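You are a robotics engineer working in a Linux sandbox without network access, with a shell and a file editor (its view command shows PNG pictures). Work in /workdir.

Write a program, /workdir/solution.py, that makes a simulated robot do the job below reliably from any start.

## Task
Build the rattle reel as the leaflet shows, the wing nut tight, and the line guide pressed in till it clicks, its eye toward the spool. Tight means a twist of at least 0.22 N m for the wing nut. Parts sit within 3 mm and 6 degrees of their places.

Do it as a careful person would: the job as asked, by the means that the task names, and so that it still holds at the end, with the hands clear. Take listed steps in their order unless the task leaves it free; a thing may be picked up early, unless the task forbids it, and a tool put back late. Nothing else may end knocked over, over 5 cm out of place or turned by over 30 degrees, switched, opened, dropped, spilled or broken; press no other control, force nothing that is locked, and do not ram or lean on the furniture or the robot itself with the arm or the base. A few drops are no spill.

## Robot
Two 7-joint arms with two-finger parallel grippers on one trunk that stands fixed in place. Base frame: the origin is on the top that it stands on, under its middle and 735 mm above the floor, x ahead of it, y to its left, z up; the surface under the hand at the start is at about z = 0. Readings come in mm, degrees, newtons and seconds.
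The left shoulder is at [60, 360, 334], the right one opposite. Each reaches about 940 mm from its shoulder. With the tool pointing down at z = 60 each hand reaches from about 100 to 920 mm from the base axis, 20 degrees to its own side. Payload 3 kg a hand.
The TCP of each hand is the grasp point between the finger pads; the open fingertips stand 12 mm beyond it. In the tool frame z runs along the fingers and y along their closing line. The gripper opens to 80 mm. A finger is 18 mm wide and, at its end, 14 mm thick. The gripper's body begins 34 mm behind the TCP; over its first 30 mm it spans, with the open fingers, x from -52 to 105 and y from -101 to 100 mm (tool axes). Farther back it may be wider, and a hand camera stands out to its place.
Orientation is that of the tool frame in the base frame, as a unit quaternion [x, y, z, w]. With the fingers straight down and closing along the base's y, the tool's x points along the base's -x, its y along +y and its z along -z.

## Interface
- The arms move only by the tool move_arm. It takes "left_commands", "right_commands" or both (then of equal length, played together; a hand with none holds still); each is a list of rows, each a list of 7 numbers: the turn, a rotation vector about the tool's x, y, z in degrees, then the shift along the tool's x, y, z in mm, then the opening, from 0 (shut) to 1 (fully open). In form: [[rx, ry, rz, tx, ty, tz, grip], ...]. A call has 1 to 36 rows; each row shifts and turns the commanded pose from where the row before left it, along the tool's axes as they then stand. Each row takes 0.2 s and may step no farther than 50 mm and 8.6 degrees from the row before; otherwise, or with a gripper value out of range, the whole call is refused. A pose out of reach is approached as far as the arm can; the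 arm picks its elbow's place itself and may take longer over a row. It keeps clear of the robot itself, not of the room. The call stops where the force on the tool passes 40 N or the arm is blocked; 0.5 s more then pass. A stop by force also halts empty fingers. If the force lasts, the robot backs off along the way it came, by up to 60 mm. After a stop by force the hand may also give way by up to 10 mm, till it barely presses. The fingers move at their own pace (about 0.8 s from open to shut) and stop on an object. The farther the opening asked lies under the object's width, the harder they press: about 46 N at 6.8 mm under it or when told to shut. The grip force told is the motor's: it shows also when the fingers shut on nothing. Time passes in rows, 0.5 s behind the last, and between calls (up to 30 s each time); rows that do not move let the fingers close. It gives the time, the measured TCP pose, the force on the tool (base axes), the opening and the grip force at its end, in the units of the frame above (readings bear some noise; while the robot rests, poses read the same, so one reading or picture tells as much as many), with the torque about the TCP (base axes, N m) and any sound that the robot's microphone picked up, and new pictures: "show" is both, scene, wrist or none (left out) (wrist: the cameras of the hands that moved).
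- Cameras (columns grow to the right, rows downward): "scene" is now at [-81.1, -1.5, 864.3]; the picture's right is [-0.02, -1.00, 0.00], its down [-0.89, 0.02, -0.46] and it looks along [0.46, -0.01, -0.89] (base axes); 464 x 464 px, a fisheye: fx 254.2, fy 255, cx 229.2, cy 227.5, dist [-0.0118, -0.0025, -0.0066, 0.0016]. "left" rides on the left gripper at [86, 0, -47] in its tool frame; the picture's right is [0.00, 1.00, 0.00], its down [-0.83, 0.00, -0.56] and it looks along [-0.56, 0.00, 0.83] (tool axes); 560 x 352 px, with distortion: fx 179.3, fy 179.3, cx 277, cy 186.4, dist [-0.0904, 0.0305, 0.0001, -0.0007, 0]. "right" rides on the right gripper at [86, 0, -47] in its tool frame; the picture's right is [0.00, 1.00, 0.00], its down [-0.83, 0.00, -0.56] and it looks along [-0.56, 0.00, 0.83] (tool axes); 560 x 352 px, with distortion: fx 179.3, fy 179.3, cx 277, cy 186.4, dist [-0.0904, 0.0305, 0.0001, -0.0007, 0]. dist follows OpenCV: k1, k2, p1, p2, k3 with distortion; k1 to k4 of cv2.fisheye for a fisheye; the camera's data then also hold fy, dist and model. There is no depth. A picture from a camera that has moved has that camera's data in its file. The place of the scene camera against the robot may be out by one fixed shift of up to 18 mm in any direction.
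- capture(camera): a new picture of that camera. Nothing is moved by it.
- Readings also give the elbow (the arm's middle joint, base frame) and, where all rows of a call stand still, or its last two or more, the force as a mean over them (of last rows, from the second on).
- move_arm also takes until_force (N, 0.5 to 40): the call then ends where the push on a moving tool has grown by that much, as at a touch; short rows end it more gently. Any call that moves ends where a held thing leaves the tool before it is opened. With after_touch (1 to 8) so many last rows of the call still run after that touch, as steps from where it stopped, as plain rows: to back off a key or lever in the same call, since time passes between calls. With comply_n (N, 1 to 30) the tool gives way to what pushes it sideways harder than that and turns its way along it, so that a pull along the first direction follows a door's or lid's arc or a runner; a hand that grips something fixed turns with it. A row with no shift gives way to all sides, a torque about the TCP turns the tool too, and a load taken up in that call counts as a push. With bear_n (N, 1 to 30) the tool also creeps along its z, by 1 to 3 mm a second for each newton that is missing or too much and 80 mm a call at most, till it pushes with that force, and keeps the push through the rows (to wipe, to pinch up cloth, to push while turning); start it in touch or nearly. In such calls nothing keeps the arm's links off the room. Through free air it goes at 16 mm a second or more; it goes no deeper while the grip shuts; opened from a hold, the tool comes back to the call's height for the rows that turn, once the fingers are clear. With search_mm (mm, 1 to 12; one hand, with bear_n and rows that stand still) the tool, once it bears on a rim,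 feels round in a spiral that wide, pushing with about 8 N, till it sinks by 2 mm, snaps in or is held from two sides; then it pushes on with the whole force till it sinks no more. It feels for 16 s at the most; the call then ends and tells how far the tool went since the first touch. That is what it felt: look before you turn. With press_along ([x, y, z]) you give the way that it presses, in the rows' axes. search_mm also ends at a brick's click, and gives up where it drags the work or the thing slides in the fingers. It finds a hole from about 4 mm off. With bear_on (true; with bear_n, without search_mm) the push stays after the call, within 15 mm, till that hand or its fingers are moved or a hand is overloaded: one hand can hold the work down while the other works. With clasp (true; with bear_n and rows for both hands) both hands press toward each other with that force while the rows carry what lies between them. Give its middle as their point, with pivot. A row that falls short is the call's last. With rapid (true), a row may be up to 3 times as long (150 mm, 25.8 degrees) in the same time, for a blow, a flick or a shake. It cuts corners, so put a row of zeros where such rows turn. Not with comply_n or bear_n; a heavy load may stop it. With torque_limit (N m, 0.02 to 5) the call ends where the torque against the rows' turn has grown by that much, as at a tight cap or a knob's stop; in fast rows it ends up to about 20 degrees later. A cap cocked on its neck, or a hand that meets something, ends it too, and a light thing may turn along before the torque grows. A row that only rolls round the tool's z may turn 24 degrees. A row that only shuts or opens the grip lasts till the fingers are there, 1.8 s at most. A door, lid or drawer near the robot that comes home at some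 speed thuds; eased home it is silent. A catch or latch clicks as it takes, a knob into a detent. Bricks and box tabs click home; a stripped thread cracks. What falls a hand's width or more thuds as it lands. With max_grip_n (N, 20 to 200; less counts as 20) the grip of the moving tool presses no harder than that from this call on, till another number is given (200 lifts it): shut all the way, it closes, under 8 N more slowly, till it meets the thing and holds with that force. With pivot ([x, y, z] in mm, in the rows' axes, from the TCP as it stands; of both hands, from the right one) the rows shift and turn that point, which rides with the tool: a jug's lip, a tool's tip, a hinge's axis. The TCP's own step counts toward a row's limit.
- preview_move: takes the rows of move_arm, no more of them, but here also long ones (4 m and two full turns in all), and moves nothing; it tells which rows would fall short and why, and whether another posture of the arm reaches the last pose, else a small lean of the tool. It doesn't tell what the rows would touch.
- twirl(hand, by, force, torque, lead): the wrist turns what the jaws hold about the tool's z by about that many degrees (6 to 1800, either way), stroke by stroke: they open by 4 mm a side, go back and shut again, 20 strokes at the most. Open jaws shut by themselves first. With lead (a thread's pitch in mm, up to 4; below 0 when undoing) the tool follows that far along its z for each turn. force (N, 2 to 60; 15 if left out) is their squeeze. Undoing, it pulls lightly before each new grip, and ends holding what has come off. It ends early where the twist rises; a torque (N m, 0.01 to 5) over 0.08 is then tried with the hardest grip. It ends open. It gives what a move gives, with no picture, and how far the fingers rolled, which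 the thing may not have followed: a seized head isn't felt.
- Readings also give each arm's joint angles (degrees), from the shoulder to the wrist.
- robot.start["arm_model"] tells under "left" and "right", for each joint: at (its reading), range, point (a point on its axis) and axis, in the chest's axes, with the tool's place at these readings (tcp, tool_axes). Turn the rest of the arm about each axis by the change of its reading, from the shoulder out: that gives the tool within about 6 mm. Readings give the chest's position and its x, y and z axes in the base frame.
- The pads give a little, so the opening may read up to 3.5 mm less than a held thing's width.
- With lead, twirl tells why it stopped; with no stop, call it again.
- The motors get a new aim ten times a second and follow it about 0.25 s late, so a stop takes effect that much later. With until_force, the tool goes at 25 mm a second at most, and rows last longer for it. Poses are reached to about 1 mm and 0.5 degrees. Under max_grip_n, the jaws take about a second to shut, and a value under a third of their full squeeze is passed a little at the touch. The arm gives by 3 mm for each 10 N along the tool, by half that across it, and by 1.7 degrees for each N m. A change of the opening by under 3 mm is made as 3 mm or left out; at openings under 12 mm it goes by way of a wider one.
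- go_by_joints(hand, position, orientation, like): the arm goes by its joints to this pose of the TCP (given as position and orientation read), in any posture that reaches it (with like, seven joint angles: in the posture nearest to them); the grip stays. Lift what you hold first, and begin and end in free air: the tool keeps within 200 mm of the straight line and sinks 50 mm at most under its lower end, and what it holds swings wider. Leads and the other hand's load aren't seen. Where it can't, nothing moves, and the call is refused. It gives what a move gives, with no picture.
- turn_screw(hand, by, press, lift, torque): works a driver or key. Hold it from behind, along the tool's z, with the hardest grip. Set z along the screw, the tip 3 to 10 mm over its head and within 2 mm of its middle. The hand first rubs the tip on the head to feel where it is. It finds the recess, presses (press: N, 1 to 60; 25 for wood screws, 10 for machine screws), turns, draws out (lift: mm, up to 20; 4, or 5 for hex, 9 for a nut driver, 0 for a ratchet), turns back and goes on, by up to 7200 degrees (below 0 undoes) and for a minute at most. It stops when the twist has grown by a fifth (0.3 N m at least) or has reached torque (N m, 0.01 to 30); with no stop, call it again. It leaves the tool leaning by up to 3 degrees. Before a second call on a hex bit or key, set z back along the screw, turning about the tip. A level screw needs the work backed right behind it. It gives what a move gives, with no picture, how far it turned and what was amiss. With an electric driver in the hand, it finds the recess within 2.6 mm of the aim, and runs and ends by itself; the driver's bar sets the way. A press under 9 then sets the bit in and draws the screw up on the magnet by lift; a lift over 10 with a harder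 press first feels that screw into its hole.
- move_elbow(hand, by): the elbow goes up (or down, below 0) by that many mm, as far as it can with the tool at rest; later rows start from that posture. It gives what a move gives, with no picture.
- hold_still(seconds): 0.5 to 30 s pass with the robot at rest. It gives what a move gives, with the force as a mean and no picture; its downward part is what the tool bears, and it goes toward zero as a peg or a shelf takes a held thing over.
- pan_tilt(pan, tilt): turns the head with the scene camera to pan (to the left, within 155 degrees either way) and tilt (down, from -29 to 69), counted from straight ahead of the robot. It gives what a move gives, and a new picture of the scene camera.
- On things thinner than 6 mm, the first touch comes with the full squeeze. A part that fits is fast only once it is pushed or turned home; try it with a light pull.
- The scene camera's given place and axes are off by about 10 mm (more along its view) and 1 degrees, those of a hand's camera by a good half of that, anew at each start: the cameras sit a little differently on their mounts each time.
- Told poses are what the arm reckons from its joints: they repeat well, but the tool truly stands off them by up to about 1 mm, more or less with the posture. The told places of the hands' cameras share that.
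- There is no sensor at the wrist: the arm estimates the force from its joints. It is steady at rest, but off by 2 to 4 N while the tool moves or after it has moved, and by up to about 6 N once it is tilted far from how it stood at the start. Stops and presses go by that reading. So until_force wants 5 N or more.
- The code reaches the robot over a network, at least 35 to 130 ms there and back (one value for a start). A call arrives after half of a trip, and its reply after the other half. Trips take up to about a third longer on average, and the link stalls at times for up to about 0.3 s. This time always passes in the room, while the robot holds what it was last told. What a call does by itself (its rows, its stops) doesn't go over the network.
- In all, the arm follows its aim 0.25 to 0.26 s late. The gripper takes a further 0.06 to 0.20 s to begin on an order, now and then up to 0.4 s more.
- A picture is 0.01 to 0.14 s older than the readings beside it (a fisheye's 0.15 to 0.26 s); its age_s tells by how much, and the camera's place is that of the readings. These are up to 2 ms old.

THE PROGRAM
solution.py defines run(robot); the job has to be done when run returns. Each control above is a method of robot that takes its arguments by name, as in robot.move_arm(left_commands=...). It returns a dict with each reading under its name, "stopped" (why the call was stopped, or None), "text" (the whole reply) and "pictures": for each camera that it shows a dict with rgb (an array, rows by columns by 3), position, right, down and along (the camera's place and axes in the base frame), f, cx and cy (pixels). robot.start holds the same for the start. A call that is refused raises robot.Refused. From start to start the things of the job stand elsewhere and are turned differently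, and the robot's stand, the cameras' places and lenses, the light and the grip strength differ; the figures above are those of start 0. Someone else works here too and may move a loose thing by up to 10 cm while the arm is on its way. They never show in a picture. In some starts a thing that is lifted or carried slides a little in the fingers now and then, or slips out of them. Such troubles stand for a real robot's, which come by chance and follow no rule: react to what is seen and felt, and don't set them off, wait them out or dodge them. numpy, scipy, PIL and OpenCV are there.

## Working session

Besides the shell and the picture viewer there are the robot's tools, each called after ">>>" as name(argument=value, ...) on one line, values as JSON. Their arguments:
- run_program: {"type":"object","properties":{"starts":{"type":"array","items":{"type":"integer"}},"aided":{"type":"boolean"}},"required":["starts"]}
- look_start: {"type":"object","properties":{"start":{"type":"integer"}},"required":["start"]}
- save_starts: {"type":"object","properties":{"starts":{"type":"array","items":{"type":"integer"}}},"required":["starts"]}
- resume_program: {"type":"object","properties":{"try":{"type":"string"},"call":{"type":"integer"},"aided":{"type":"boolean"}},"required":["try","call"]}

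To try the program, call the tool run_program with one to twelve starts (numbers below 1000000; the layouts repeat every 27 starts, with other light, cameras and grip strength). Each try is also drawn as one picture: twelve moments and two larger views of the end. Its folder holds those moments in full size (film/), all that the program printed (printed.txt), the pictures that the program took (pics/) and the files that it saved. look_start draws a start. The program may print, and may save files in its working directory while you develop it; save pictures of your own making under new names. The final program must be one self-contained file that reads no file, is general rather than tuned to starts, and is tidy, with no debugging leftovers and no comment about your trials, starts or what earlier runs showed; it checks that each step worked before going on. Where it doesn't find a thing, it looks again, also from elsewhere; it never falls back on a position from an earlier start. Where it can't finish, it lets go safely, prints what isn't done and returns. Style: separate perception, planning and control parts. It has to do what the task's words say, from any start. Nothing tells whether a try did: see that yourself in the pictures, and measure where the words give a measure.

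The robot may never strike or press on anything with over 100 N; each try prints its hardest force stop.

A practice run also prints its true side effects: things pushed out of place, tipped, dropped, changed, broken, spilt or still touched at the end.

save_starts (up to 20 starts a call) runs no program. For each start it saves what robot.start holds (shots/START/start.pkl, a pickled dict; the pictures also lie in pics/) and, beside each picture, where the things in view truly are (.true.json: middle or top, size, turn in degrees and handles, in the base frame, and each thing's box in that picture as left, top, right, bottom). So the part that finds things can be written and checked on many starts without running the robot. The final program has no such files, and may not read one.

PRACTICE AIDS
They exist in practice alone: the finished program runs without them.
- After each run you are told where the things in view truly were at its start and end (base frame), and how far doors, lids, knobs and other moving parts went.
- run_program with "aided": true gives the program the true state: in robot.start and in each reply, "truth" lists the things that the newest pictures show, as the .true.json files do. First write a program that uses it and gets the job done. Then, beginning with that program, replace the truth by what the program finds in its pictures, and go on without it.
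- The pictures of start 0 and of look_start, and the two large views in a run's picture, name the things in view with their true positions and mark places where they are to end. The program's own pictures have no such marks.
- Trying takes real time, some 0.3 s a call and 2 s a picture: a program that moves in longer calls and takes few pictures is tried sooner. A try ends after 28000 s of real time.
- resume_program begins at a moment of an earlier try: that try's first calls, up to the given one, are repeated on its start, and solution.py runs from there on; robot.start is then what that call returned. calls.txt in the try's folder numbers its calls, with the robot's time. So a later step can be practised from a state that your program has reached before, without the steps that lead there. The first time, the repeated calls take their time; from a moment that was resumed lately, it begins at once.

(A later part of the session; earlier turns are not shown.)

```bash
cd /workdir; cat src/e_plan.py | tail -n +331
```

```text
            tool = Pose(pinch - R @ [side, 0, depth], R)
            far_end = part.name in RODS and part.pose.tilt > 45 and R[:, 2] @ (pinch - part.middle) > 1
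            if abs(across[2]) < 0.4 and depth < deepest and not far_end and part.distance(tool(hand)).min() > 1.0:
                cost = 2 + dearness + abs(lean) / 40 + 2 * slant + (side / 5) ** 2 + max(depth - firm, 0) ** 2 / 1.5
                grips.append(Grip(part.pose.inverse() @ tool, np.array(spot, float), width + slant, cost))
    return grips


def room_cost(relief, tool, fingers, fall, fall_cost):
    """What it costs to have the hand so near to things, and how far it is best raised for that."""
    if tool.axis[2] > -0.38 or abs(tool.R[2, 1]) > 0.45:
        return np.inf, 0.0
    rise = np.maximum(relief.rise(tool(fingers))[:3, None] + 0.9, relief.rise(tool(palm_points()))[1:] + 0.5).clip(0)
    cost = np.where(rise <= fall, np.add.outer([2.5, 0.3, 0.0], [1.0, 0.25, 0.0]) + fall_cost * rise, np.inf)
    return cost.min() + 4 * abs(tool.R[2, 1]), rise.ravel()[cost.argmin()]


def efforts(grips, frames, arms, relief, room, fall=0.0, fall_cost=0.0):
    """For each grip on a part in each frame: the tool's axes, each arm's cost, and the fall."""
    tools = [frame @ grip.pose for grip in grips for frame in frames]
    axes = np.array([tool.R.ravel() for tool in tools])
    widths = np.repeat([grip.width for grip in grips], len(frames))

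    def groups(*columns):
        return np.unique(np.rint(np.c_[columns] + 0.123), axis=0, return_index=True, return_inverse=True)[1:]

    firsts, group = groups(20 * axes, [3 * tool.p for tool in tools], widths)
    near, falls = np.array([room_cost(relief, tools[k], finger_points(widths[k] + room, widths[k]), fall, fall_cost)
                            for k in firsts])[group.ravel()].T
    costs, usable = np.tile(near, (len(arms), 1)), np.flatnonzero(np.isfinite(near))
    if len(usable):
        leeways = arms[0].chain.leeways([tools[k] for k in usable]).min(1).clip(-6, 14)
        firsts, group = groups(20 * axes[usable], [frames[k % len(frames)].p for k in usable], leeways / 1.5)
        poses = [tools[k].shifted(height * EZ) for height in (0, 90) for k in usable[firsts]]
        for cost, arm in zip(costs, arms):
            joints, strain = arm.chain.postures(poses)
            ease = (2 * strain + np.abs(joints[:, 6] - arm.joints[6]) / 500).reshape(2, -1).max(0)
            cost[usable] += (ease + arm.chain.link_cost(joints[:len(firsts)], relief))[group.ravel()]
    shape = (len(grips), len(frames))
    return axes.reshape(*shape, 9), costs.reshape(-1, *shape), falls.reshape(shape)


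class Choices:
    """The ways to take a part to a goal, ranked by the room for the hand and the ease of the arm."""

    def __init__(self, part, goal, scene, arms, grips, most=None, held=False):
        """most limits the grips that are tried at the goal; held says that the part is in the hand already."""
        self.part, self.goal, self.arms = part, goal, arms
        relief = Relief(scene.solids(without=part))
        self.pick_axes, picks, _ = efforts(grips, [part.pose], arms, relief, ROOM_TO_TAKE)
        picks = picks[:, :, 0] + np.add.outer([0.6 * arm.parked for arm in arms], [grip.cost for grip in grips])
        picks = np.zeros_like(picks) if held else picks
        kept = np.argsort(picks.min(0))[:max((picks.min(0) < TOO_HARD).sum(), 1)]
        if most:
            kinds = np.c_[8 * self.pick_axes[kept, 0], [grips[k].width / 10 for k in kept]]
            firsts = np.unique(np.rint(kinds), axis=0, return_index=True)[1]
            kept = kept[np.sort(firsts)][:most]
        self.grips, self.picks, self.pick_axes = [grips[k] for k in kept], picks[:, kept], self.pick_axes[kept, 0]
        self.place_axes, self.places, self.falls = efforts(self.grips, goal.seats, arms, relief, ROOM_TO_LEAVE,
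                                                           goal.fall, goal.fall_cost)
        self.places += goal.costs

    def best(self):
        total = self.picks[:, :, None] + self.places
        a, g, s = np.unravel_index(total.argmin(), total.shape)
        if total[a, g, s] < TOO_HARD:
            return Transfer(self.arms[a].hand, self.grips[g], self.goal.seats[s], self.falls[g, s], total[a, g, s])
        return None

    def reject(self, transfer, placing):
        """Rules out the pick or the placing of this transfer, and makes those like it dearer."""
        frame, axes, costs = ((transfer.seat, self.place_axes, self.places) if placing else
                              (self.part.pose, self.pick_axes, self.picks))
        gaps = np.degrees(np.linalg.norm(axes - (frame.R @ transfer.grip.pose.R).ravel(), axis=-1)) / np.sqrt(2)
        row = [arm.hand for arm in self.arms].index(transfer.hand)
        costs[row] += np.where(gaps < 3, np.inf, 3 * np.exp(-(gaps / 40) ** 2))

    def avoid(self, seat):
        """Makes this seat, and those like it, dearer."""
        for k, other in enumerate(self.goal.seats):
            gap = np.linalg.norm(other.p - seat.p) / 40 + np.linalg.norm(other.R - seat.R)
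            self.places[:, :, k] += np.inf if other is seat else 2 * np.exp(-gap ** 2)


def crowding(spot, relief):
    """What it costs that things stand round the spot."""
    return max(relief.rise(spot + 110 * ROUND_ABOUT)[0] - 35, 0) / 60


def free_spots(part, scene, arms, count):
    """Level places on the board with room round them, within easy reach of both arms."""
    relief = Relief(scene.solids(without=part))
    spots = scene.board.pose(grid(120, 10, (2 * EX, EY)))
    spots[:, 2] = scene.ground(spots)
    foot = np.hypot(*part.shape.corners[:, :2].T).max()
    base, room = (0.5 * foot, foot + 2) if foot > 30 else (foot + 5, part.shape.radius + 12)
    spots = np.array([spot for spot in spots
                      if np.linalg.norm(spot - part.middle) > 40 and spot[2] < BOARD_TOP + 3
                      and np.linalg.norm((spot - scene.axle)[:2]) > SPOOL_ROOM
                      and np.ptp(scene.ground(spot + base * ROUND_ABOUT)) < 1
                      and relief.rise(spot + room * ROUND_ABOUT)[2] < 1]).reshape(-1, 3)
    if not len(spots):
        return []
    costs = np.array([crowding(spot, relief) for spot in spots])
    for other in scene.loose:
        costs += 0.5 * (other is not part) * (np.linalg.norm(spots - other.middle, axis=1) < 55 + other.shape.radius)
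    for arm in arms:
        poses = [Pose(spot + 70 * EZ, tool_down(heading_of(spot - arm.chain.shoulder))) for spot in spots]
        costs += np.minimum(arm.chain.postures(poses)[1], 3)
    chosen = []
    for spot in spots[np.argsort(costs)]:
        if len(chosen) < count and all(np.linalg.norm(spot - other) > 55 for other in chosen):
            chosen.append(spot)
    return chosen


def goal_aside(part, scene, arms, may_lie=True, held=False):
    """Places to put a part down for a new grip: on its foot, or tipped so little that it drops onto it."""
    stances, fall = [(np.eye(3), 0.0)], 3.0
    if part.pose.tilt > 45 and part.name in LYING:
        stances += [(LYING[part.name], 11.0)] * may_lie + [(turn(EX, 180), 0.0)] * (part.name in RODS)
        if part.shape.middle[2] < 12:
            stances, fall = stances + [(turn(EX, tilt), (tilt / 26) ** 3) for tilt in (12, 26, 36)], 36.0
    if held:
        stances, fall = stances + [(part.pose.R, 12.0)], 36.0
    spots = free_spots(part, scene, arms, 8)
    stances = [(turn(EZ, yaw) @ R, cost) for R, cost in stances for yaw in range(0, 360, 30)]
    return Goal([resting(part.shape, spot, R) for spot in spots for R, _ in stances],
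                [0.15 * k + cost for k in range(len(spots)) for _, cost in stances], fall, fall_cost=0.1)


def landed(part, seat):
    """The pose in which a part comes to rest that is let go in this seat."""
    return seat if 45 < seat.tilt < 135 else upright([*seat.p[:2], part.at(seat).lowest], seat.yaw)


def relief_with_spool(part, scene):
    """What stands round the part once the spool is on the axle."""
    spool = Body(Shape().solid_cylinder(DISC_RADIUS, 0, AXLE_TOP), Pose(scene.axle))
    return Relief([spool, *(body for body in scene.solids(without=part) if body.name != "red half")])


def trouble_to_take(part, scene, arms, anyhow=False):
    """What it will cost to take the part from where it lies once the spool stands on the axle: for fitting, or anyhow."""
    grips = fitting_grips(part.name) + (rough_grips(part, scene) if anyhow else [])
    costs = efforts(grips, [part.pose], arms, relief_with_spool(part, scene), ROOM_TO_TAKE)[1][:, :, 0]
    return np.inf if part.pose.tilt > 45 and not anyhow else (costs + [grip.cost for grip in grips]).min()


def detour(part, scene, arms, will_do, moves=2, limit=TOO_HARD):
    """Choices that put the part aside, by any grip, to where it will do after so many moves at most; or None."""
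    goal, start = goal_aside(part, scene, arms, may_lie=moves > 1), part.pose
    grips = fitting_grips(part.name) + rough_grips(part, scene)
    choices = Choices(part, goal, scene, arms, grips, most=40) if goal.seats else None
    for _ in range(12):
        transfer = choices and choices.best()
        if not transfer or transfer.cost > limit:
            break
        part.pose = landed(part, transfer.seat)
        onward = will_do() or part.pose.tilt > 45 and detour(part, scene, arms, will_do, moves - 1)
        part.pose = start
        if onward:
            return choices
        choices.avoid(transfer.seat)
    return None


def plan(part, goal, scene, arms, roundabout, balked):
    """Choices that take the part to the goal, or else aside to where it can be taken from; or None.

    balked says that the arms couldn't follow the direct way, which then comes last.
    """
    def direct():
        return Choices(part, goal, scene, arms, fitting_grips(part.name))

    choices, aside = direct(), None
    best = choices.best()
    cost = best.cost if best and not balked else np.inf
    if roundabout and cost >= EASY_ENOUGH:
        aside = detour(part, scene, arms, lambda: direct().best(), limit=min(cost - 2, TOO_HARD))
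    return aside or (choices if best and (roundabout or not balked) else None)


def openness(spot, relief, chain):
    """The share of headings in which an upright hand has room at this spot."""
    tools = [Pose(spot + 15 * EZ, tool_down(heading)) for heading in range(0, 360, 20)]
    hand = np.vstack([palm_points(), finger_points(34, 0)])[::5]
    return np.mean((chain.leeways(tools).min(1) > 0) & (relief.rise(np.array([tool(hand) for tool in tools]), 1) < 0))


def shove_ends(part, scene, chain):
    """Steps over the ground that would take the part into the open without setting it rolling, each with a cost.

    A short step is enough to topple a spacer that stands on its rim.
    """
    around, later = Relief(scene.solids(without=part)), relief_with_spool(part, scene)
    floor, ends = np.array([*part.middle[:2], part.lowest]), []
    rolling = np.cross(part.pose.axis, EZ) * (part.name in ("spacer", *RODS))
    lengths = (50, 90, 140) + (24,) * (part.name == "spacer" and part.pose.tilt > 45)
    for heading, length in itertools.product(range(0, 360, 15), lengths):
        step = length * toward(heading)
        if around.rise(floor + 2 * EZ + np.linspace(8, length + 10, 30)[:, None] * toward(heading), 1) < 0:
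            falls = scene.ground(floor + step + 25 * ROUND_ABOUT).min() < floor[2] - 5
            cost = 12 * (1 - openness(floor + step, later, chain)) + 30 * abs(rolling @ toward(heading))
            ends.append((cost + length / 60 + 3 * falls, step))
    return sorted(ends, key=lambda item: item[0])


def shoves(part, scene, arms):
    """Arms, openings, and poses from and to which a finger pushes the part into the open; the best first."""
    around, alone = Relief(scene.solids(without=part)), Relief([part])
    floor, reach = np.array([*part.middle[:2], part.lowest]), 0.55 * (part.highest - part.lowest)
    backs, found = np.arange(12, 45, 3), []
    pushers = [(0.0, 0.0), *((FULL_OPENING, side * (FULL_OPENING / 2 + 7)) for side in (1, -1))]
    for gain, step in shove_ends(part, scene, arms[0].chain):
        way = unit(step)
        for (opening, aside), twist, lean in itertools.product(pushers, range(0, 360, 30), LEANS[:9]):
            R, fingers = tool_down(heading_of(way) + twist, lean), finger_points(opening, opening)
            tool = Pose(floor + EZ - R @ [0, aside, FINGERTIP] + 9 * abs(R[2, 0]) * EZ, R)
            if around.rise(tool(palm_points()), 1) > reach or arms[0].chain.leeways([tool]).min() < -3:
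                continue
            back = backs[np.argmax(alone.rise(tool(fingers) - backs[:, None, None] * way, 1) < 0)] * way
            path = np.linspace(0, step, 14)[:, None] - back
            lift = max(around.rise(tool(fingers) + path, 0).max() + 0.9,
                       around.rise(tool(palm_points()) + path, 1).max() + 0.5, 0)
            start = tool.shifted(lift * EZ - back)
            if lift < reach and alone.rise(start(fingers), 1) < 0:
                cost = gain + abs(lean) / 30 + 1.5 * (twist % 90 > 0) + 0.5 * (opening > 0) + 3 * lift / reach
                found.append((cost, opening, start, start.shifted(step)))
        if len(found) > 400:
            break
    ranked = []
    for arm in arms if found else ():
        ways = [Pose(p, start.R) for *_, start, end in found for p in np.linspace(start.p, end.p, 4)]
        joints, strain = arm.chain.postures(ways)
        ease = (2 * strain + arm.chain.link_cost(joints, around)).reshape(-1, 4).max(1)
        ranked += [(cost + extra, arm, *push) for (cost, *push), extra in zip(found, ease) if extra < TOO_HARD]
    return [item[1:] for item in sorted(ranked, key=lambda item: item[0])]


def screwing_poses(nut, arms):
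    """Arms and poses of their tools square on the nut, the easiest first."""
    hold = HOLDS["wing nut"]
    poses = [Pose(nut.pose.p + (hold.height + hold.depth) * EZ, tool_down(nut.pose.yaw + side)) for side in (0, 180)]
    ranked = [(strain + abs(joints[6] - arm.chain.limits[:, 6].mean() - 40 * arm.chain.roll_sense) / 50, arm, pose)
              for arm in arms for pose, joints, strain in zip(poses, *arm.chain.postures(poses))]
    return [(arm, pose) for cost, arm, pose in sorted(ranked, key=lambda item: item[0]) if cost < TOO_HARD]


def viewpoints(place, arms, relief, heights=(70, 130), leans=(-35, -15, 10), ahead=0):
    """Arms and poses of their tools for a look at the place, the easiest first."""
    poses = [Pose(place + height * EZ + ahead * toward(heading), tool_down(heading, lean))
             for height in heights for heading in range(0, 360, 30) for lean in leans]
    poses = [pose for pose in poses
             if max(relief.rise(pose(points), -1) for points in (palm_points(), finger_points(40, 40))) < -8]
    ranked = [(2 * strain + 0.5 * arm.parked + pose.p[2] / 200 + abs(joints[6] - arm.joints[6]) / 400, arm, pose)
              for arm in arms if poses for pose, joints, strain in zip(poses, *arm.chain.postures(poses))]
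    return [(arm, pose) for cost, arm, pose in sorted(ranked, key=lambda item: item[0]) if cost < 5]
```

```bash
cd /workdir; cat src/f_control.py
```

```text
# ======================================================================================
# Control
# ======================================================================================

class Stuck(Exception):
    """A step that the robot can't do."""


class Mishap(Exception):
    """Something that went wrong, which a new try may put right."""


class Slip(Mishap):
    """A part has left the fingers."""


class Arm:
    """One arm: its readings, the pose that it was last told, and its camera."""

    TIGHT = 0.55  # N m as read; the reading may be 0.2 over the true twist

    def __init__(self, robot, hand):
        self.robot, self.hand = robot, hand
        self.mount, self.chain = Mount(), Chain(robot.start, hand)
        self.held, self.grip, self.parked, self.clicked = None, None, False, False
        self.offset = np.zeros(3)
        self.read(robot.start)
        self.aim = self.pose
        self.opening = FULL_OPENING if self.width > 75 else self.width

    def read(self, reply):
        def reading(name):
            return np.array(reply[f"{self.hand}_{name}"], float)

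        self.reply = reply
        self.pose = Pose(reading("position") + self.offset, Rotation.from_quat(reading("orientation")).as_matrix())
        self.width = float(reading("width"))
        self.force, self.torque = reading("wrist_force"), reading("wrist_torque")
        self.joints = reading("joint angles")
        self.clicked |= any(sound in str(reply.get("heard")) for sound in ("click", "snap"))

    def rows_through(self, poses, step=48.0, swing=8.4):
        """Rows that lead from the aim through the poses, each with the aim that it leaves."""
        rows, start = [], self.aim
        for goal in poses:
            spin = Rotation.from_matrix(start.R.T @ goal.R).as_rotvec(degrees=True)
            count = int(max(np.linalg.norm(goal.p - start.p) / step, np.linalg.norm(spin) / swing)) + 1
            shift, R = (goal.p - start.p) / count, Rotation.from_rotvec(spin / count, degrees=True).as_matrix()
            for _ in range(count):
                row = [*(spin / count), *(shift @ start.R), self.opening / FULL_OPENING]
                start = Pose(start.p + shift, start.R @ R)
                rows.append(([float(x) for x in row], start))
        return rows

    def send(self, rows, **options):
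        self.read(self.robot.move_arm(**{f"{self.hand}_commands": rows}, **options))
        return not self.reply["stopped"] and "out of reach" not in self.reply["text"]

    def move(self, poses, step=48.0, swing=8.4, **options):
        """Goes through the poses; tells whether the arm got to the end."""
        rows = self.rows_through(poses, step, swing)
        for first in range(0, len(rows), 36):
            chunk = rows[first:first + 36]
            before, self.aim = self.aim, chunk[-1][1]
            if not self.send([row for row, _ in chunk], **options):
                self.resume_from_stop(before)
                return False
            self.follow_reading()
        return True

    def resume_from_stop(self, before):
        if "row's line" in (self.reply["stopped"] or "") and np.allclose(before.R, self.aim.R, atol=1e-3):
            way = unit(self.aim.p - before.p)
            self.aim = self.aim.shifted(way * (way @ (self.pose.p - self.aim.p)))
            if np.linalg.norm(self.aim.p - self.pose.p) < 2.0:
                return
        self.aim = self.pose

    def follow_reading(self):
        """Draws the reckoned aim toward the reading: in free air the arm keeps that close to it."""
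        spin = Rotation.from_matrix(self.pose.R @ self.aim.R.T).as_rotvec()
        gap = self.pose.p - self.aim.p
        if np.linalg.norm(self.force) < 6.0:
            self.aim = Pose(self.pose.p - np.clip(0.7 * gap, -0.45, 0.45),
                            Rotation.from_rotvec(0.25 * spin).as_matrix() @ self.aim.R)

    def can_follow(self, poses):
        stride = len(poses) // 16 + 1
        poses = poses[:2] + poses[2:-3:stride] + poses[2:][-3:]
        rows = [row for row, _ in self.rows_through(poses, step=600.0, swing=90.0)]
        try:
            return "fall short" not in self.robot.preview_move(**{f"{self.hand}_commands": rows})["text"]
        except self.robot.Refused:
            return False

    def take_posture(self, joints):
        """Goes to about these joint angles, through free air; tells whether it got there."""
        if np.abs(self.joints - joints).max() < 15:
            return True
        goal = self.chain.pose_at(joints)
        try:
            self.read(self.robot.go_by_joints(hand=self.hand, position=goal.p.tolist(), like=list(joints),
                                              orientation=Rotation.from_matrix(goal.R).as_quat().tolist()))
        except self.robot.Refused:
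            return False
        self.aim = self.pose
        return not self.reply["stopped"]

    def spare_forearm(self, things):
        """Lifts an elbow that has sunk, if the forearm would near things as the hand goes down; False on a stop."""
        postures = np.vstack([self.chain.postures([self.pose])[0], self.joints])
        upright_elbow, elbow = self.chain.forward(postures)[0][:, 3, 2]
        if elbow < upright_elbow - 40 and Relief(things).rise(self.chain.link_points(postures), -1)[1] > -self.pose.p[2]:
            self.read(self.robot.move_elbow(hand=self.hand, by=float(upright_elbow - elbow)))
            self.aim = self.pose
        return not self.reply["stopped"]

    def still_row(self):
        return [0.0] * 6 + [self.opening / FULL_OPENING]

    def set_opening(self, opening, **options):
        self.opening = float(np.clip(opening, 0, FULL_OPENING))
        self.send([self.still_row()] * 2, **options)

    def rise(self, by, step=5.0):
        """Goes straight up, slowly at first."""
        slow = [self.aim.shifted(k * EZ) for k in (4, 8, 12) if k < by]
        return self.move([*slow, self.aim.shifted(by * EZ)], step=step)

    def lower(self, goal, rims=(), end=0.0, up=EZ):
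        """Feels its way down to end mm over the goal, slowest near the rims; gives how far it fell short."""
        heights = [max(self.aim.p[2] - goal.p[2], end + 0.1)]
        while heights[-1] > end:
            near = min(abs(heights[-1] - 1 - rim) for rim in (*rims, 0)) < 4
            heights.append(max(heights[-1] - (1.5 if near else 4.5), end))
        self.move([goal.shifted(height * up / up[2]) for height in heights[1:]], until_force=8)
        return self.pose.p[2] - goal.p[2] - end

    def reach_for(self, part, grip):
        """Comes down on the part from right above it, till it is there or touches; False where the arm falls short."""
        pick, up = part.pose @ grip.pose, way_off(part)
        self.move([pick.shifted((part.highest + 18 - pick.p[2]) * up / up[2])])
        return self.lower(pick, up=up) < 2.5 or bool(self.reply["stopped"])

    def take(self, part, grip):
        """Pinches the part, if the fingers have got round it, and lifts it; tells whether it has it."""
        pick, up, self.clicked = part.pose @ grip.pose, way_off(part), False
        if self.pose.p[2] < pick.p[2] + 2.5 and self.pinch(part, grip):
            self.move([self.aim.shifted(10 * up), self.aim.shifted(10 * up + 16 * EZ)], step=5.0)
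            return True
        self.rise(part.highest + 30 - self.aim.p[2], 10.0)
        return False

    def pinch(self, part, grip):
        """Shuts the fingers on the part, and opens them again unless they find its width; tells which."""
        pose = self.pose.inverse() @ part.pose
        self.set_opening(0)
        if -4.5 < self.width - grip.width < 3.5 and self.width > 1.0:
            self.held = part.at(pose.shifted(-pose(grip.pinch)[1] * EY))
            self.grip = grip._replace(width=self.width)
            return True
        self.set_opening(max(grip.width, self.width) + ROOM_TO_TAKE)
        return False

    def holds(self):
        return self.width > max(self.grip.width - 5.0, 1.0)

    def let_go(self):
        self.set_opening(self.grip.width + 1 + ROOM_TO_LEAVE)
        self.held = None

    def height_over(self, seat):
        """How far the held part is over its seat."""
        return self.pose(self.held.pose.p)[2] - seat.p[2]

    def insert(self, seat, rims, end, snug):
        """Lowers the held part over its rims, pecking about where it meets one; tells whether it is in.

        The pecks go farthest along the pads, where the part may have slid unseen. A snug part may bind
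        as soon as it enters its second rim, and would then pull out what it sits on.
        """
        place, deep = seat @ self.held.pose.inverse(), rims[1] - 0.8 if snug else rims[-1] - 4.0
        frame = turn(EZ, twist_of(place.R))
        shifts = [r * toward(a + first) for r, first in ((0.9, 0), (1.7, 30)) for a in (0, 180, 60, 240, 120, 300)]
        shifts += [side * r * EX for r in (2.6, 3.8, 5.0) for side in (1, -1)]
        self.move([place.shifted((rims[0] + 4) * EZ)], step=4.0)
        self.lower(place, rims, end)
        for shift in [*shifts, None]:
            height = self.height_over(seat)
            caught = height < rims[0] - 4.0 and (shift is None or np.linalg.norm(shift) > 2)
            if not self.holds() or not self.reply["stopped"] or height < max(end + 1.0, deep) or caught:
                return self.holds()
            if shift is not None:
                peck = place.shifted(frame @ shift)
                self.move([Pose([*p[:2], self.pose.p[2] + 3], place.R) for p in (self.aim.p, peck.p)])
                self.lower(peck, rims, end)
        return False

    def press(self, place, forces):
        """Presses down past the place, each time harder, till something clicks; tells whether it did."""
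        for force in forces:
            if not self.clicked:
                self.move([place.shifted(-22 * EZ)], step=1.5, until_force=force)
        return self.clicked

    def shove(self, start, end):
        """Comes down, and pushes what lies before the fingers as far as it goes easily."""
        if self.lower(start) < 2.5:
            self.move([end], step=5.0, until_force=8)
            self.move([self.aim.shifted(4 * unit(start.p - end.p))])
        self.rise(70, 20.0)

    def roll(self, by, rest=0, **options):
        """Turns the tool clockwise about its own axis, and rests for some rows; gives how far it got."""
        before, count = twist_of(self.pose.R), int(np.ceil(by / 12))
        self.send([[0, 0, by / count, 0, 0, 0, self.opening / FULL_OPENING]] * count + [self.still_row()] * rest, **options)
        self.aim = self.pose
        return by / 2 + wrap(before - twist_of(self.pose.R) - by / 2)

    def stroke(self, **options):
        """Turns the pinched nut as far as the wrist has room, in small steps once it resists; gives (tight, how far)."""
        room = max(self.chain.roll_sense * (self.joints[6] - self.chain.limits[:, 6].mean()) + 75, 5.0)
        turned = self.roll(room, torque_limit=0.25, **options)
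        for _ in range(40):
            if (self.torque[2] > 0.2 or self.reply["stopped"]) and turned < room + 50:
                turned += self.roll(3, rest=3)
                if self.torque[2] > self.TIGHT:
                    return True, turned
            elif turned < room - 3:
                turned += self.roll(room - turned, torque_limit=0.25)
        return False, turned

    def screw_down(self, grasp, depth):
        """Turns a wing nut down by up to that depth, from this pose of the tool on it; gives (tight, how far)."""
        tight, total, start = False, 0.0, grasp.shifted(EZ)
        if self.lower(start) > 2.5:
            return tight, total
        for stroke in range(20):
            self.move([start])
            self.set_opening(0)
            pinched = self.width > 12
            if pinched:
                tight, turned = self.stroke(**({"bear_n": 5} if stroke in (0, 1, 14) else {}))
                total += turned
            self.set_opening(50)
            self.aim = self.pose
            if tight or not pinched:
                break
            over = Pose(grasp.p + (1 - min(total * PITCH / 360, depth)) * EZ, tool_down(twist_of(self.pose.R)))
            start = over @ Pose(R=turn(EZ, -180))
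            self.move([over, over @ Pose(R=turn(EZ, -90)), start])
        return tight, total

    def look(self):
        self.send([self.still_row()], show="wrist")
        view = View(self.reply["pictures"][self.hand], self.mount, self.pose.shifted(-self.offset), self.width)
        view.drift = self.offset.copy()
        return view

    def correct(self, offset):
        """Takes note of how far the tool truly stands off its told place."""
        self.pose, self.aim = self.pose.shifted(offset - self.offset), self.aim.shifted(offset - self.offset)
        self.offset = offset.copy()

    def load(self):
        return [] if self.held is None else [self.held.at(self.pose @ self.held.pose)]

    def cloud(self):
        """Points on the hand and on what it holds, in the tool's frame."""
        held = [] if self.held is None else [self.held.pose(self.held.shape.skin(4.0))]
        opening = round(max(self.width, self.opening))
        return np.vstack([palm_points(), finger_points(opening, opening), *held])


class Rig:
    """Both arms, moved round the things of the scene; one is parked while the other works."""

    # Joint angles clear of the board: to set off from, and to wait in. Waiting, the right arm turns its
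    # shoulder edgewise to the board, which leaves the left hand the most room.
    READY = {"left": (15, -33, 0, 136, 0, 78, 0), "right": (-20, -10, 0, 128, 0, 62, 0)}
    WAITING = {"left": READY["left"], "right": (40, -22, -125, 100, -20, 85, 0)}
    CRUISE = 85.0

    def __init__(self, robot, scene):
        self.scene = scene
        self.arms = {hand: Arm(robot, hand) for hand in HANDS}

    def travel(self, arm, goal, then=(), floor=CRUISE):
        """Takes the hand to the goal by a clear way, if it can then go on and back up; tells whether it got there."""
        for other in self.arms.values():
            if other is not arm:
                self.park(other)
        if arm.parked:
            arm.take_posture(self.READY[arm.hand])
        then = [*then, raised(goal)]
        if self.drive(arm, goal, then, floor):
            return True
        cramped = not arm.can_follow([raised(arm.aim)])
        return cramped and self.unwind(arm) and self.drive(arm, goal, then, floor)

    def ways(self, arm, start, joints, goal, cloud, floor=CRUISE):
        hubs = [self.scene.board.pose([x, 0, 0]) for x in (0, 200)] + [arm.chain.shoulder + 430 * EX]
        return routes(arm.chain, joints, start, goal, cloud, Relief(self.scene.solids()), floor, hubs)

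    def drive(self, arm, goal, then, floor):
        for way in self.ways(arm, arm.aim, arm.joints, goal, arm.cloud(), floor):
            if arm.can_follow(way + list(then)):
                arm.parked = False
                return arm.move(way[:-1]) and arm.spare_forearm(self.scene.solids()) and arm.move(way[-1:])
        return False

    def can_take(self, arm, part, grip):
        """Whether the arm, which stands over the part, has the reach and the room for this grip."""
        pick, fingers = part.pose @ grip.pose, finger_points(grip.width + ROOM_TO_TAKE, grip.width)
        return np.isfinite(room_cost(Relief(self.scene.solids(part)), pick, fingers, 1.5, 0)[0]) and arm.can_follow([pick])

    def can_carry(self, arm, pick, above, place):
        """Whether the arm, which stands over the pick, can go on from there to the place."""
        ways = self.ways(arm, pick, arm.joints, above, arm.cloud(), self.CRUISE + 50)
        return any(arm.can_follow([pick, *way, place]) for way in ways)

    def look(self, arm, focus):
        """A picture from the hand, whose place is put right by the board and the bracket in it."""
        view = arm.look()
        self.scene.register(view, focus, arm.load())
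        arm.correct(view.drift)
        return view

    def unwind(self, arm):
        """Gets an arm out of a cramped posture: high up by any way, and from there joint by joint."""
        ready = self.READY[arm.hand]
        for way in escapes(arm.aim, arm.cloud(), Relief(self.scene.solids())):
            if arm.can_follow(way):
                return arm.move(way) and (arm.take_posture(ready) or self.drive(arm, arm.chain.pose_at(ready), (), 150.0))
        return False

    def park(self, arm):
        arm.parked = arm.parked or self.drive(arm, arm.chain.pose_at(self.READY[arm.hand]), (), 150.0) or self.unwind(arm)
        if not arm.parked:
            raise Stuck(f"the {arm.hand} arm can't get out of the way")
        arm.take_posture(self.WAITING[arm.hand])
```

```bash
cd /workdir; cat src/d_detect.py
```

```text
# ======================================================================================
# Perception: the board, the cameras' mounts and the parts
# ======================================================================================

# How well a shape has to agree with its picture.
GONE, FOUND, PLAIN, SURE = 0.18, 0.3, 0.5, 0.6


def top_view(view, frame, half, step, z):
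    """The picture laid flat on level z of the frame: (colours, which cells are in view)."""
    xs, ys = np.meshgrid(np.arange(-half[0], half[0] + 1, step), np.arange(-half[1], half[1] + 1, step))
    pixels, inside = view.project(frame(np.c_[xs.ravel(), ys.ravel(), np.full(xs.size, z)]))
    return view.colours(pixels).reshape(*xs.shape, 3), inside.reshape(xs.shape)


def find_board(view):
    """The blue parts board in the head's picture, to about 2 cm, or None."""
    step, middle = 5.0, np.array([350.0, 0.0, 0.0])
    xs, ys = np.meshgrid(np.arange(-310, 311, step), np.arange(-170, 171, step))
    on_board = (np.abs(xs) < BOARD_HALF[0]) & (np.abs(ys) < BOARD_HALF[1])
    cells = np.c_[xs.ravel(), ys.ravel(), np.full(xs.size, BOARD_TOP + 3)]
    wood = (BOARD.distance(cells) < 1) | (BRACKET.distance(BRACKET_ON_BOARD.local(cells)) < 1)
    pattern = np.where(on_board & ~wood.reshape(xs.shape), 1.0, -1.0).astype(np.float32)
    best = (-1.0, None)
    for yaw in range(0, 180, 2):
        frame = upright(middle, yaw)
        colours, inside = top_view(view, frame, (750, 750), step, BOARD_TOP)
        blueness = np.log((colours[:, :, 2].clip(0) + 8) / (colours[:, :, 0].clip(0) + 8))
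        over_cast = blueness - np.percentile(blueness[inside], 85)
        blue = (np.clip(over_cast / 0.12 - 0.4, 0, 1) * inside).astype(np.float32)
        for flip in (0, 180):
            scores = cv2.matchTemplate(blue, pattern[::-1, ::-1] if flip else pattern, cv2.TM_CCORR)
            _, score, _, corner = cv2.minMaxLoc(scores / (pattern > 0).sum())
            if score > best[0]:
                best = (score, upright(frame([corner[0] * step - 440, corner[1] * step - 580, 0]), yaw + flip))
    return best[1] if best[0] > 0.35 else None


def seat_camera_on_fingers(views):
    """A first, rough correction of a hand camera's place from where it sees the fingers."""
    view = views[0]
    for reach, step, blur in ((16, 1.6, 2.0), (2, 0.5, 1.0)):
        shifts = grid(reach, step, np.eye(3))
        score = sum(scan([v], Body(finger_marks(v.opening), v.tool), shifts @ v.pose.R.T, blur=blur,
                         on_gripper=True) for v in views)
        view.mount.error = view.mount.error @ Pose(-shifts[score.argmax()])


def calibrate(views, board, bracket):
    """Fixes a hand camera's mount and the places of board and bracket; gives the share matched."""
    seat_camera_on_fingers(views)
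    for view in views:
        seen = board.at(board.pose)
        for reach, step, blur in ((63, 3.0, 2.5), (4, 1.0, 1.0)):
            shifts = grid(reach, step)
            score = scan([view], seen, shifts, blur=blur)
            score += scan([view], bracket.at(seen.pose @ BRACKET_ON_BOARD), shifts, blur=blur)
            seen.pose = seen.pose.shifted(shifts[score.argmax()])
        view.drift = board.pose.p - seen.pose.p
    offset = np.median([view.drift for view in views], axis=0)
    board.pose = board.pose.shifted(-offset)
    for view in views:
        view.drift = np.zeros(3)
    loose = (5, 5, 2, 0, 0, 2)
    fit(views, [(board, loose)], reaches=(9, 7, 6, 5, 4, 3), mount=(3, 3, 3, 1, 1, 1), drift=0.1)
    bracket.pose = board.pose @ BRACKET_ON_BOARD
    return fit(views, [(board, loose), (bracket, loose)], reaches=(3, 2.5, 2, 1.5, 1.5),
               mount=(3, 3, 3, 1, 1, 1), drift=0.2)


def locate_leaflet(views, scene):
    shifts = grid(48, 3.0, scene.board.pose.R.T[:2])
    tries = [scene.leaflet.at(scene.leaflet.pose.turned(turn(EZ, yaw))) for yaw in range(-6, 7)]
    scores = np.array([scan(views, body, shifts, [scene.board], blur=1.5) for body in tries])
    best, shift = np.unravel_index(scores.argmax(), scores.shape)
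    if scores.max() > 0.4:
        scene.leaflet.pose = tries[best].pose.shifted(shifts[shift])
        fit(views, [(scene.leaflet, (5, 5, 0, 1, 0, 2), scene.leaflet.pose)], [scene.board])


def learn_board_colour(views, scene):
    points = scene.board.pose(grid(130, 13, (2 * EX, EY)) + (BOARD_TOP + 1) * EZ)
    tones = [view.colours(view.project(points[view.sees(points, scene.solids())])[0], view.tones) for view in views]
    views[0].mount.board_colour = np.median(np.vstack(tones), axis=0)


def overlap(views, body, others):
    """How much of the body's outline has its colour, and how well outline and patch cover each other, 0 to 1."""
    common = inner = either = 0.0
    for view in views:
        pixels, inside = view.project(body.pose(body.shape.corners))
        if inside.mean() > 0.5:
            low, high = pixels.min(0), pixels.max(0)
            ticks = [np.linspace(a - 0.3 * (b - a), b + 0.3 * (b - a), 40) for a, b in zip(low, high)]
            pixels = np.stack(np.meshgrid(*ticks), -1).reshape(-1, 2)
            rays, depth = view.rays(pixels), np.linalg.norm(body.middle - view.eye)
            depths = np.minimum(depth, (body.lowest + 3 - view.eye[2]) / np.minimum(rays[:, 2], -1e-3))
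            seen = view.sees(view.eye + rays * depths[:, None], others, 1.0)
            covered = body.hides(view.eye, view.eye + 2 * depth * rays[seen])
            like = view.colours(pixels[seen], view.likeness(body.name))[:, 0].clip(0, 1)
            common += (like * covered).sum()
            inner += covered.sum()
            either += np.maximum(like, covered).sum() + 0.1 * (~seen).sum()
    return common / max(inner, 40.0), common / max(either, 100.0)


def in_sight(view, body, others):
    """Whether the view has a fair share of the body's edges."""
    bare = visible_edges(view, body, on_gripper=True)[0]
    return len(visible_edges(view, body, others)[0]) > max(0.4 * len(bare), 20)


def settle(views, body, others, sigmas, reach=0.0):
    """Lays the body on its picture from up to reach mm off; gives how well it agrees there, 0 to 1."""
    if reach:
        shifts = grid(reach, reach / 5)
        body.pose = body.pose.shifted(shifts[scan(views, body, shifts, others).argmax()])
    share = fit(views, [(body, sigmas, Pose(body.middle))], others, reaches=(4, 3, 2, 1.5))
    coloured, covered = overlap(views, body, others)
    if body.name in RODS:
        edges = [scan([view], body, grid(0.5, 0.5), others).max() for view in views if in_sight(view, body, others)]
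        edges += [0.25] * (len(edges) < 2)
        return float((0.8 * (np.mean(edges) + min(edges)) - 0.15) * min(6 * coloured, 1))
    return float(np.sqrt(share * covered))


def nearest_views(views, point, others):
    seeing = [view for view in views if view.sees(point[None], others)[0]]
    return sorted(seeing, key=lambda view: np.linalg.norm(view.eye - point))[:3]


def colour_peaks(views, name, scene, frame, half, most):
    """Places within the area round the frame where the part's colour stands on the table in all views."""
    step, shape = 3.0, SHAPES[name]
    xs, ys = np.meshgrid(np.arange(-half[0], half[0] + 1, step), np.arange(-half[1], half[1] + 1, step))
    points = frame(np.c_[xs.ravel(), ys.ravel(), np.zeros(xs.size)])
    size = np.ptp(shape.corners, axis=0)
    points[:, 2] = scene.ground(points) + min(size.min() / 2, 8.0)
    total, count = np.zeros(xs.size), np.zeros(xs.size)
    for view in views:
        seen = view.sees(points, scene.solids(), 1.0)
        seen[seen] = view.sees(points[seen], [scene.stand, scene.leaflet, Body(MASTS, Pose())], 6.0)
        total[seen] += view.colours(view.project(points[seen])[0], view.likeness(name))[:, 0]
        count += seen
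    colour = (total / (count + 0.3)).reshape(xs.shape)
    blur = np.median(size) / 4 / step
    merit = cv2.GaussianBlur(colour, (0, 0), blur) - cv2.GaussianBlur(colour, (0, 0), 4 * blur)
    peaks = np.flatnonzero((merit >= cv2.dilate(merit, np.ones((int(4 * blur) | 3,) * 2))) & (merit > 0.1))
    return points[peaks[np.argsort(-merit.ravel()[peaks])][:most]]


def edge_peaks(views, name, scene, frame, half, most):
    """Places within the area round the frame where the edges of a rod show, standing or lying."""
    shape, others, tile, found = SHAPES[name], scene.solids(), 32, []
    turns = [np.eye(3), *(turn(EZ, yaw) @ LYING[name] for yaw in range(0, 180, 12))]
    for x, y in itertools.product(*(np.arange(-reach, reach + 1, tile) for reach in half)):
        place, shifts = frame([x, y, 0]), grid(tile / 2, 2.0)
        levels = scene.ground(place + shifts)
        place[2], shifts[:, 2] = levels.max(), levels - levels.max()
        seeing = nearest_views(views, place + 8 * EZ, others)
        if len(seeing) >= min(len(views), 2):
            for R in turns:
                scores = scan(seeing, Body(shape, resting(shape, place, R)), shifts, most=50)
                found.append((scores.max(), place + shifts[scores.argmax()]))
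    places = []
    for _, place in sorted(found, key=lambda item: -item[0]):
        if len(places) < most and all(np.linalg.norm(place - other) > 15 for other in places):
            places.append(place)
    return places


def stances(name, place, scene):
    """The ways in which the part may rest with its middle over the place: lists of poses, with sigmas."""
    shape = SHAPES[name]
    foot = shape.corners[shape.corners[:, 2] < 1.5] * [1, 1, 0]
    level = np.median(scene.ground(place + 0.4 * foot))
    slope = np.linalg.lstsq(np.c_[foot[:, :2], np.ones(len(foot))], scene.ground(place + foot), rcond=None)[0]
    place = np.array([*place[:2], level])
    spins = [turn(EZ, yaw) for yaw in range(0, PERIODS.get(name, 1), 6 if "half" in name else 12)]
    yield [resting(shape, place, R) for R in spins], (3, 3, 0.5, 0.7, 0.7, 6)
    if "half" in name and 0.03 < np.hypot(*slope[:2]) < 0.4:
        tipped = turn_between(EZ, unit([-slope[0], -slope[1], 1]))
        yield [Pose([*resting(shape, place, tipped).p[:2], slope[2] + 1], tipped @ R) for R in spins], (4, 4, 3, 5, 5, 6)
    if name == "wing nut" and any(body.distance(place + 3 * EZ + grid(20, 2)).min() < 0 for body in scene.solids()):
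        yield [resting(shape, place, turn(EZ, yaw) @ turn(EY, 20)) for yaw in range(0, 360, 15)], (3, 3, 2, 8, 8, 8)
    if name in RODS:
        yield [resting(shape, place, turn(EZ, yaw) @ LYING[name]) for yaw in range(0, 180, 8)], (3, 3, 1.5, 4, 4, 10)
        yield [Pose(place + (tilt / 10 - 4) * EZ, turn(EZ, yaw) @ turn(EX, tilt)) for tilt in (10, 20, 34, 48, 62, 76)
               for yaw in range(0, 360, 20 if tilt < 30 else 10)], (3, 3, 3, 6, 6, 6)
    elif name in LYING:
        yield [resting(shape, place, turn(EZ, yaw) @ LYING[name]) for yaw in range(0, 360, 15)], (3, 3, 0.5, 1, 1, 10)


def can_rest(rod, scene):
    """Whether a rod can stay so: it cuts through nothing, and if it leans, it has a rest or stands in a hole."""
    axis = rod.pose(np.outer(np.linspace(0.1, 1.9, 19), rod.shape.middle))
    axis = axis[np.argsort(axis[:, 2])]
    gaps = np.min([body.distance(axis) for body in scene.solids()], 0)
    in_hole = scene.ground(axis[:1])[0] > max(rod.lowest + 2, BOARD_TOP + 5)
    propped = in_hole or gaps[6:].min() < 10 or not 8 < rod.pose.tilt < 80
    return propped and gaps[4 * in_hole:].min() > 1.0 and rod.lowest > -3 and scene.stand.distance(axis).min() > 20


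def recognise(views, name, place, scene):
    """The likeliest pose of such a part at about this place: (agreement, body)."""
    others, found = scene.solids(), []
    views = nearest_views(views, np.array([*place[:2], scene.ground(place[None])[0] + 10]), others)
    shifts = grid(*((12, 2.0) if "half" in name else (9, 1.5) if name in RODS else (6, 1.2)))
    for poses, sigmas in stances(name, place, scene):
        bodies = [Body(SHAPES[name], pose, name) for pose in poses]
        scores = np.array([sum((scan([view], body, shifts, others, most=150) for view in views), np.zeros(len(shifts)))
                           for body in bodies])
        for k in np.argsort(-scores.max(1))[:3]:
            bodies[k].pose = bodies[k].pose.shifted(shifts[scores[k].argmax()])
            agreement = settle(views, bodies[k], others, sigmas)
            found.append((agreement * (name not in RODS or can_rest(bodies[k], scene)), bodies[k]))
    return max(found, key=lambda item: item[0])


def refit_held(view, held, grip, others, margin):
    """Finds how a part sits in the fingers now; it counts as slid where that matches better by the margin."""
    def pinch(body):
        across = view.tool.R[:, 1]
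        return Pose(body.pose(grip.pinch), np.c_[unit(np.cross(across, -body.pose.axis)), across, -body.pose.axis])

    def refit(body):
        if body.name in ("red half", "cream half", "guide"):
            yaws = np.arange(-28, 29, 2) * (1.5 if body.name == "guide" else 1.0)
            turned = [body.at(body.pose @ Pose(R=turn(EZ, yaw))) for yaw in yaws]
            scores = np.array([scan([view], other, grid(1, 1), others, most=600).max() for other in turned])
            body = turned[(scores - 0.002 * np.abs(yaws)).argmax()]
        spin = 2.0 * (body.name in PERIODS)
        return fit([view], [(body, (0.5, 0.3, 1.0, 0.5, 2.0, spin), pinch(body))], others), body

    def slide(body):
        return 0.02 * np.linalg.norm(body.pose(grip.pinch) - frame.p) + 0.005 * angle_between(body.pose.axis, held.pose.axis)

    frame, tips = pinch(held), np.arange(-42, 43, 3)
    share, best = refit(held.at(held.pose))
    if share < SURE:
        shifts = grid(10, 1.0, (0.7 * frame.R[:, 0], frame.R[:, 2]))
        tries = [held.at(held.pose.turned(turn(frame.R[:, 1], tip), frame.p)) for tip in tips]
        scores = np.array([scan([view], body, shifts, others) for body in tries])
        scores -= 0.004 * np.linalg.norm(shifts, axis=1) + 0.002 * np.abs(tips)[:, None]
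        likeliest = np.argsort(-scores.max(1))[:3]
        slid = [refit(tries[k].at(tries[k].pose.shifted(shifts[scores[k].argmax()]))) for k in likeliest]
        best = max([(share + margin, best), *slid], key=lambda item: item[0] - slide(item[1]))[1]
    # A picture tells the guide's turn to a few degrees only, and a pinch seldom turns it.
    doubtful = np.clip(wrap(held.pose.yaw - best.pose.yaw), -2.5, 2.5) * (held.name == "guide")
    held.pose = best.pose @ Pose(R=turn(EZ, doubtful))


class Scene:
    """What the robot knows to stand on the table."""

    AREA = (400, 300)

    def __init__(self, board_pose):
        self.board = Body(BOARD, board_pose, "board")
        self.bracket = Body(BRACKET, board_pose @ BRACKET_ON_BOARD, "bracket")
        self.leaflet = Body(LEAFLET, board_pose @ LEAFLET_BEHIND_BOARD, "leaflet")
        self.stand = Body(STAND, Pose(), "stand")
        self.loose, self.built, self.empty_spots = [], [], []

    @property
    def axle(self):
        return self.bracket.pose([*AXLE_AT, 0])

    def solids(self, without=None):
        fixed = [self.board, self.bracket, self.leaflet, self.stand]
        return [body for body in fixed + self.loose + self.built if body is not without]

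    def ground(self, points):
        """The height of the broad, level top that lies under each point."""
        heights = np.zeros(len(points))
        for body in [self.board, self.bracket, *(b for b in self.built if "half" in b.name)]:
            for frame, *size in body.shape.boxes + body.shape.cylinders:
                q = np.abs((body.pose @ frame).local(points))[:, :2]
                if len(size) == 2:
                    on = (np.hypot(*q.T) < size[0]) & (size[0] > 20)
                else:
                    on = (q < size[0][:2]).all(1) & (size[0][:2].min() > 10)
                heights[on] = np.maximum(heights[on], body.pose(frame.p)[2] + np.atleast_1d(size[-1])[-1])
        return heights

    def register(self, view, focus, held):
        """Shifts the view till the fixed things, above all near the focus, lie on their pictures.

        The bracket has some play on the board: a look at it follows that, with all that it carries.
        """
        before = self.bracket.pose
        play = np.array([0.5, 0.5, 0, 0, 0, 0.25]) * (np.linalg.norm((focus - before.p)[:2]) < 75)
        fit([view], [(self.board, np.zeros(6)), (self.bracket, play)], self.solids() + held,
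            reaches=(3, 2, 1.5, 1.5), drift=0.5, focus=focus)
        for body in self.built:
            body.pose = self.bracket.pose @ before.inverse() @ body.pose

    def fitted(self, name):
        return next(body for body in [self.bracket, *self.built] if body.name == name)

    def refit_spool(self, views, held=()):
        """Follows the red half, which has some play and can turn on its bushing, with all that it carries."""
        red = self.fitted("red half")
        rungs = [body for body in self.built if body.name == "rung"]
        shape = spool_shape(11, 44, BELL_PINS, [red.pose.local(rung.pose.p)[:2] for rung in rungs])
        others = [body for body in self.solids(red) if body not in rungs] + list(held)
        spins = np.arange(-26, 27, 2)
        tries = [Body(shape, red.pose @ Pose(R=turn(EZ, spin))) for spin in spins]
        scores = np.array([scan(views, body, grid(0.7, 0.7), others, most=600).max() for body in tries])
        spool = tries[(scores - 0.015 * (spins != 0) - 0.001 * np.abs(spins)).argmax()]
        fit(views, [(spool, (0.3, 0.3, 0.2, 0, 0, 3))], others)
        change = spool.pose @ red.pose.inverse()
        for body in self.built[self.built.index(red):]:
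            body.pose = change @ body.pose

    def follow_down(self, view, half, seat):
        """Finds a half that was let go on its way to the seat: it may have sunk, and turned a little."""
        shifts = np.outer(np.arange(-1.0, half.pose.p[2] - seat.p[2] + 4), EZ)
        tries = [half.at(upright(seat.p, seat.yaw + spin)) for spin in range(-28, 29, 2)]
        scores = np.array([scan([view], body, shifts, self.solids(), most=600) for body in tries])
        best, shift = np.unravel_index(scores.argmax(), scores.shape)
        half.pose = tries[best].pose.shifted(shifts[shift])
        fit([view], [(half, (0.3, 0.3, 1.0, 0.5, 0.5, 2))], self.solids())

    def refit_nut(self, view, height):
        """Follows the wing nut, which has been turned down to about this height."""
        nut = self.fitted("wing nut")
        tries = [nut.at(upright([*nut.pose.p[:2], height], yaw)) for yaw in range(0, 180, 4)]
        nut.pose = max(tries, key=lambda body: scan([view], body, grid(1, 1), self.solids(nut)).max()).pose
        fit([view], [(nut, (0.3, 0.3, 1.0, 0, 0, 3))], self.solids(nut))

    def stance_of(self, views, rung):
        """How well the views show a fitted rung, and the rung as they show it: upright, or leaning in its hole.

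        Seen from above, a lean away from the axle shows only in where the rung's head is.
        """
        others, pivot, shifts = self.solids(rung), rung.pose([0, 0, 4]), grid(1, 0.5)
        poses = [rung.pose] + [rung.pose.turned(turn(toward(way), lean), pivot)
                               for lean in (8, 11, 14, 17) for way in range(0, 360, 180 // lean + 3)]
        scores = np.array([(0.4 * scan(views, rung.at(pose), shifts, others) +
                            0.6 * scan(views, Body(RUNG_HEAD, pose), shifts, others)).max() for pose in poses])
        scores[0] += 0.12
        seen, tip = rung.at(poses[scores.argmax()]), 2.0 * (scores.argmax() > 0)
        return fit(views, [(seen, (0.5, 0.5, 0.5, tip, tip, 0), Pose(pivot))], others), seen

    def doubt(self, body):
        """How much less a find counts on the board's printed label, or where a look or a pinch found nothing."""
        on_label = LABEL.distance(self.board.pose.local(body.middle[None]))[0] < 16
        misses = sum(name == body.name and np.linalg.norm(body.middle - spot) < 12 for name, spot in self.empty_spots)
        return 0.15 * (on_label + misses)

    def mistaken(self, views, part, agreement):
        """Whether what was taken for this part agrees better with another of its colour."""
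        return any(recognise(views, other, part.middle, self)[0] > agreement
                   for pair in LOOKALIKES if part.name in pair for other in pair - {part.name})

    def in_holder(self, part):
        return any(np.linalg.norm(self.board.pose(at) - part.pose.p) < 4 for at in HOLDERS.get(part.name, ()))

    def candidates(self, views, name, count, near=None, reach=130, least=FOUND):
        """What looks like a part of this name, anywhere or near a place: (agreement, body), the likeliest first."""
        frame, half = (self.board.pose, self.AREA) if near is None else (Pose(near), (reach, reach))
        places = list(colour_peaks(views, name, self, frame, half, count + 3))
        if name in RODS:
            views = [apart_from(view, self.solids()) for view in views]
            places += edge_peaks(views, name, self, frame, half, count + 3)
        found = [recognise(views, name, place, self) for place in places]
        for at in HOLDERS.get(name, ()):
            body = Body(SHAPES[name], self.board.pose @ Pose(at), name)
            seeing = nearest_views(views, body.middle + 8 * EZ, self.solids())
            found.append((settle(seeing, body, self.solids(), (1, 1, 0.5, 0.7, 0.7, 3)) + 0.1, body))
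        found, taken = [(agreement - self.doubt(body), body) for agreement, body in found], []
        for agreement, body in sorted(found, key=lambda item: -item[0]):
            known = self.loose + [other for _, other in taken]
            if agreement > least and all(np.linalg.norm(body.middle - other.middle) > 12 for other in known):
                taken.append((agreement, body))
                if body.pose.tilt < 3.5:
                    body.pose = body.pose.turned(turn_between(body.pose.axis, EZ), body.middle)
        return taken[:count]

    def search(self, views, name, count=1, **where):
        """Takes the likeliest candidates into the scene as loose parts, and gives them."""
        parts = [body for _, body in self.candidates(views, name, count, **where)]
        self.loose += parts
        return parts

    def confirm(self, view, part):
        """Refits a loose part to a near view; tells whether it may still be there, which a pinch then settles."""
        spin = 4 if part.name in PERIODS or part.pose.tilt > 45 else 0
        tip = 2.0 if 3 < part.pose.tilt < 45 else 0.2
        tries = {reach: part.at(part.pose) for reach in (0.0, 4.0)}
        scores = {reach: settle([view], body, self.solids(part), (3, 3, tip / 2, tip, tip, spin), reach)
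                  for reach, body in tries.items()}
        reach = max(scores, key=lambda reach: scores[reach] - 0.015 * reach)
        agreement = scores[reach]
        if agreement < PLAIN and not self.in_holder(part):
            self.loose.remove(part)
            better = self.search([view], part.name, near=part.middle, reach=32, least=max(FOUND, agreement + 0.1))
            if better or agreement < GONE:
                return False
            self.loose.append(part)
        seen = tries[reach].pose
        if self.in_holder(tries[reach]) and abs(wrap(seen.yaw - part.pose.yaw)) < 9:
            # A holder tells the pose better than one picture does.
            seen = Pose(0.3 * seen.p + 0.7 * part.pose.p, part.pose.R)
        if agreement > GONE:
            part.pose = seen
        return True

    def shows(self, view, part):
        """Whether the view shows the fitted part in its place."""
        seen, others = part.at(part.pose), self.solids(part)
        play = 1.1 if part.name == "bell" else 0.5
        share = fit([view], [(seen, (play, play, 1.0, 1, 1, 3 * (part.name in PERIODS)))], others)
        coloured = overlap([view], seen, others)[0]
        return (in_sight(view, part, others) and coloured > 0.1 and share + 0.2 * coloured > 0.56
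                and np.linalg.norm(seen.middle - part.middle) < 3.0)

    def hanging(self, views, part):
        """The part where it hangs over its place, if the views show it there."""
        shifts = np.outer(np.arange(4.0, 100.0), EZ)
        seen = part.at(part.pose.shifted(shifts[scan(views, part, shifts, self.solids(part)).argmax()]))
        agreement = settle(views, seen, self.solids(part), (1, 1, 2, 3, 3, 3 * (part.name in PERIODS)))
        return seen if agreement > SURE and seen.middle[2] > part.middle[2] + 3.0 else None
```

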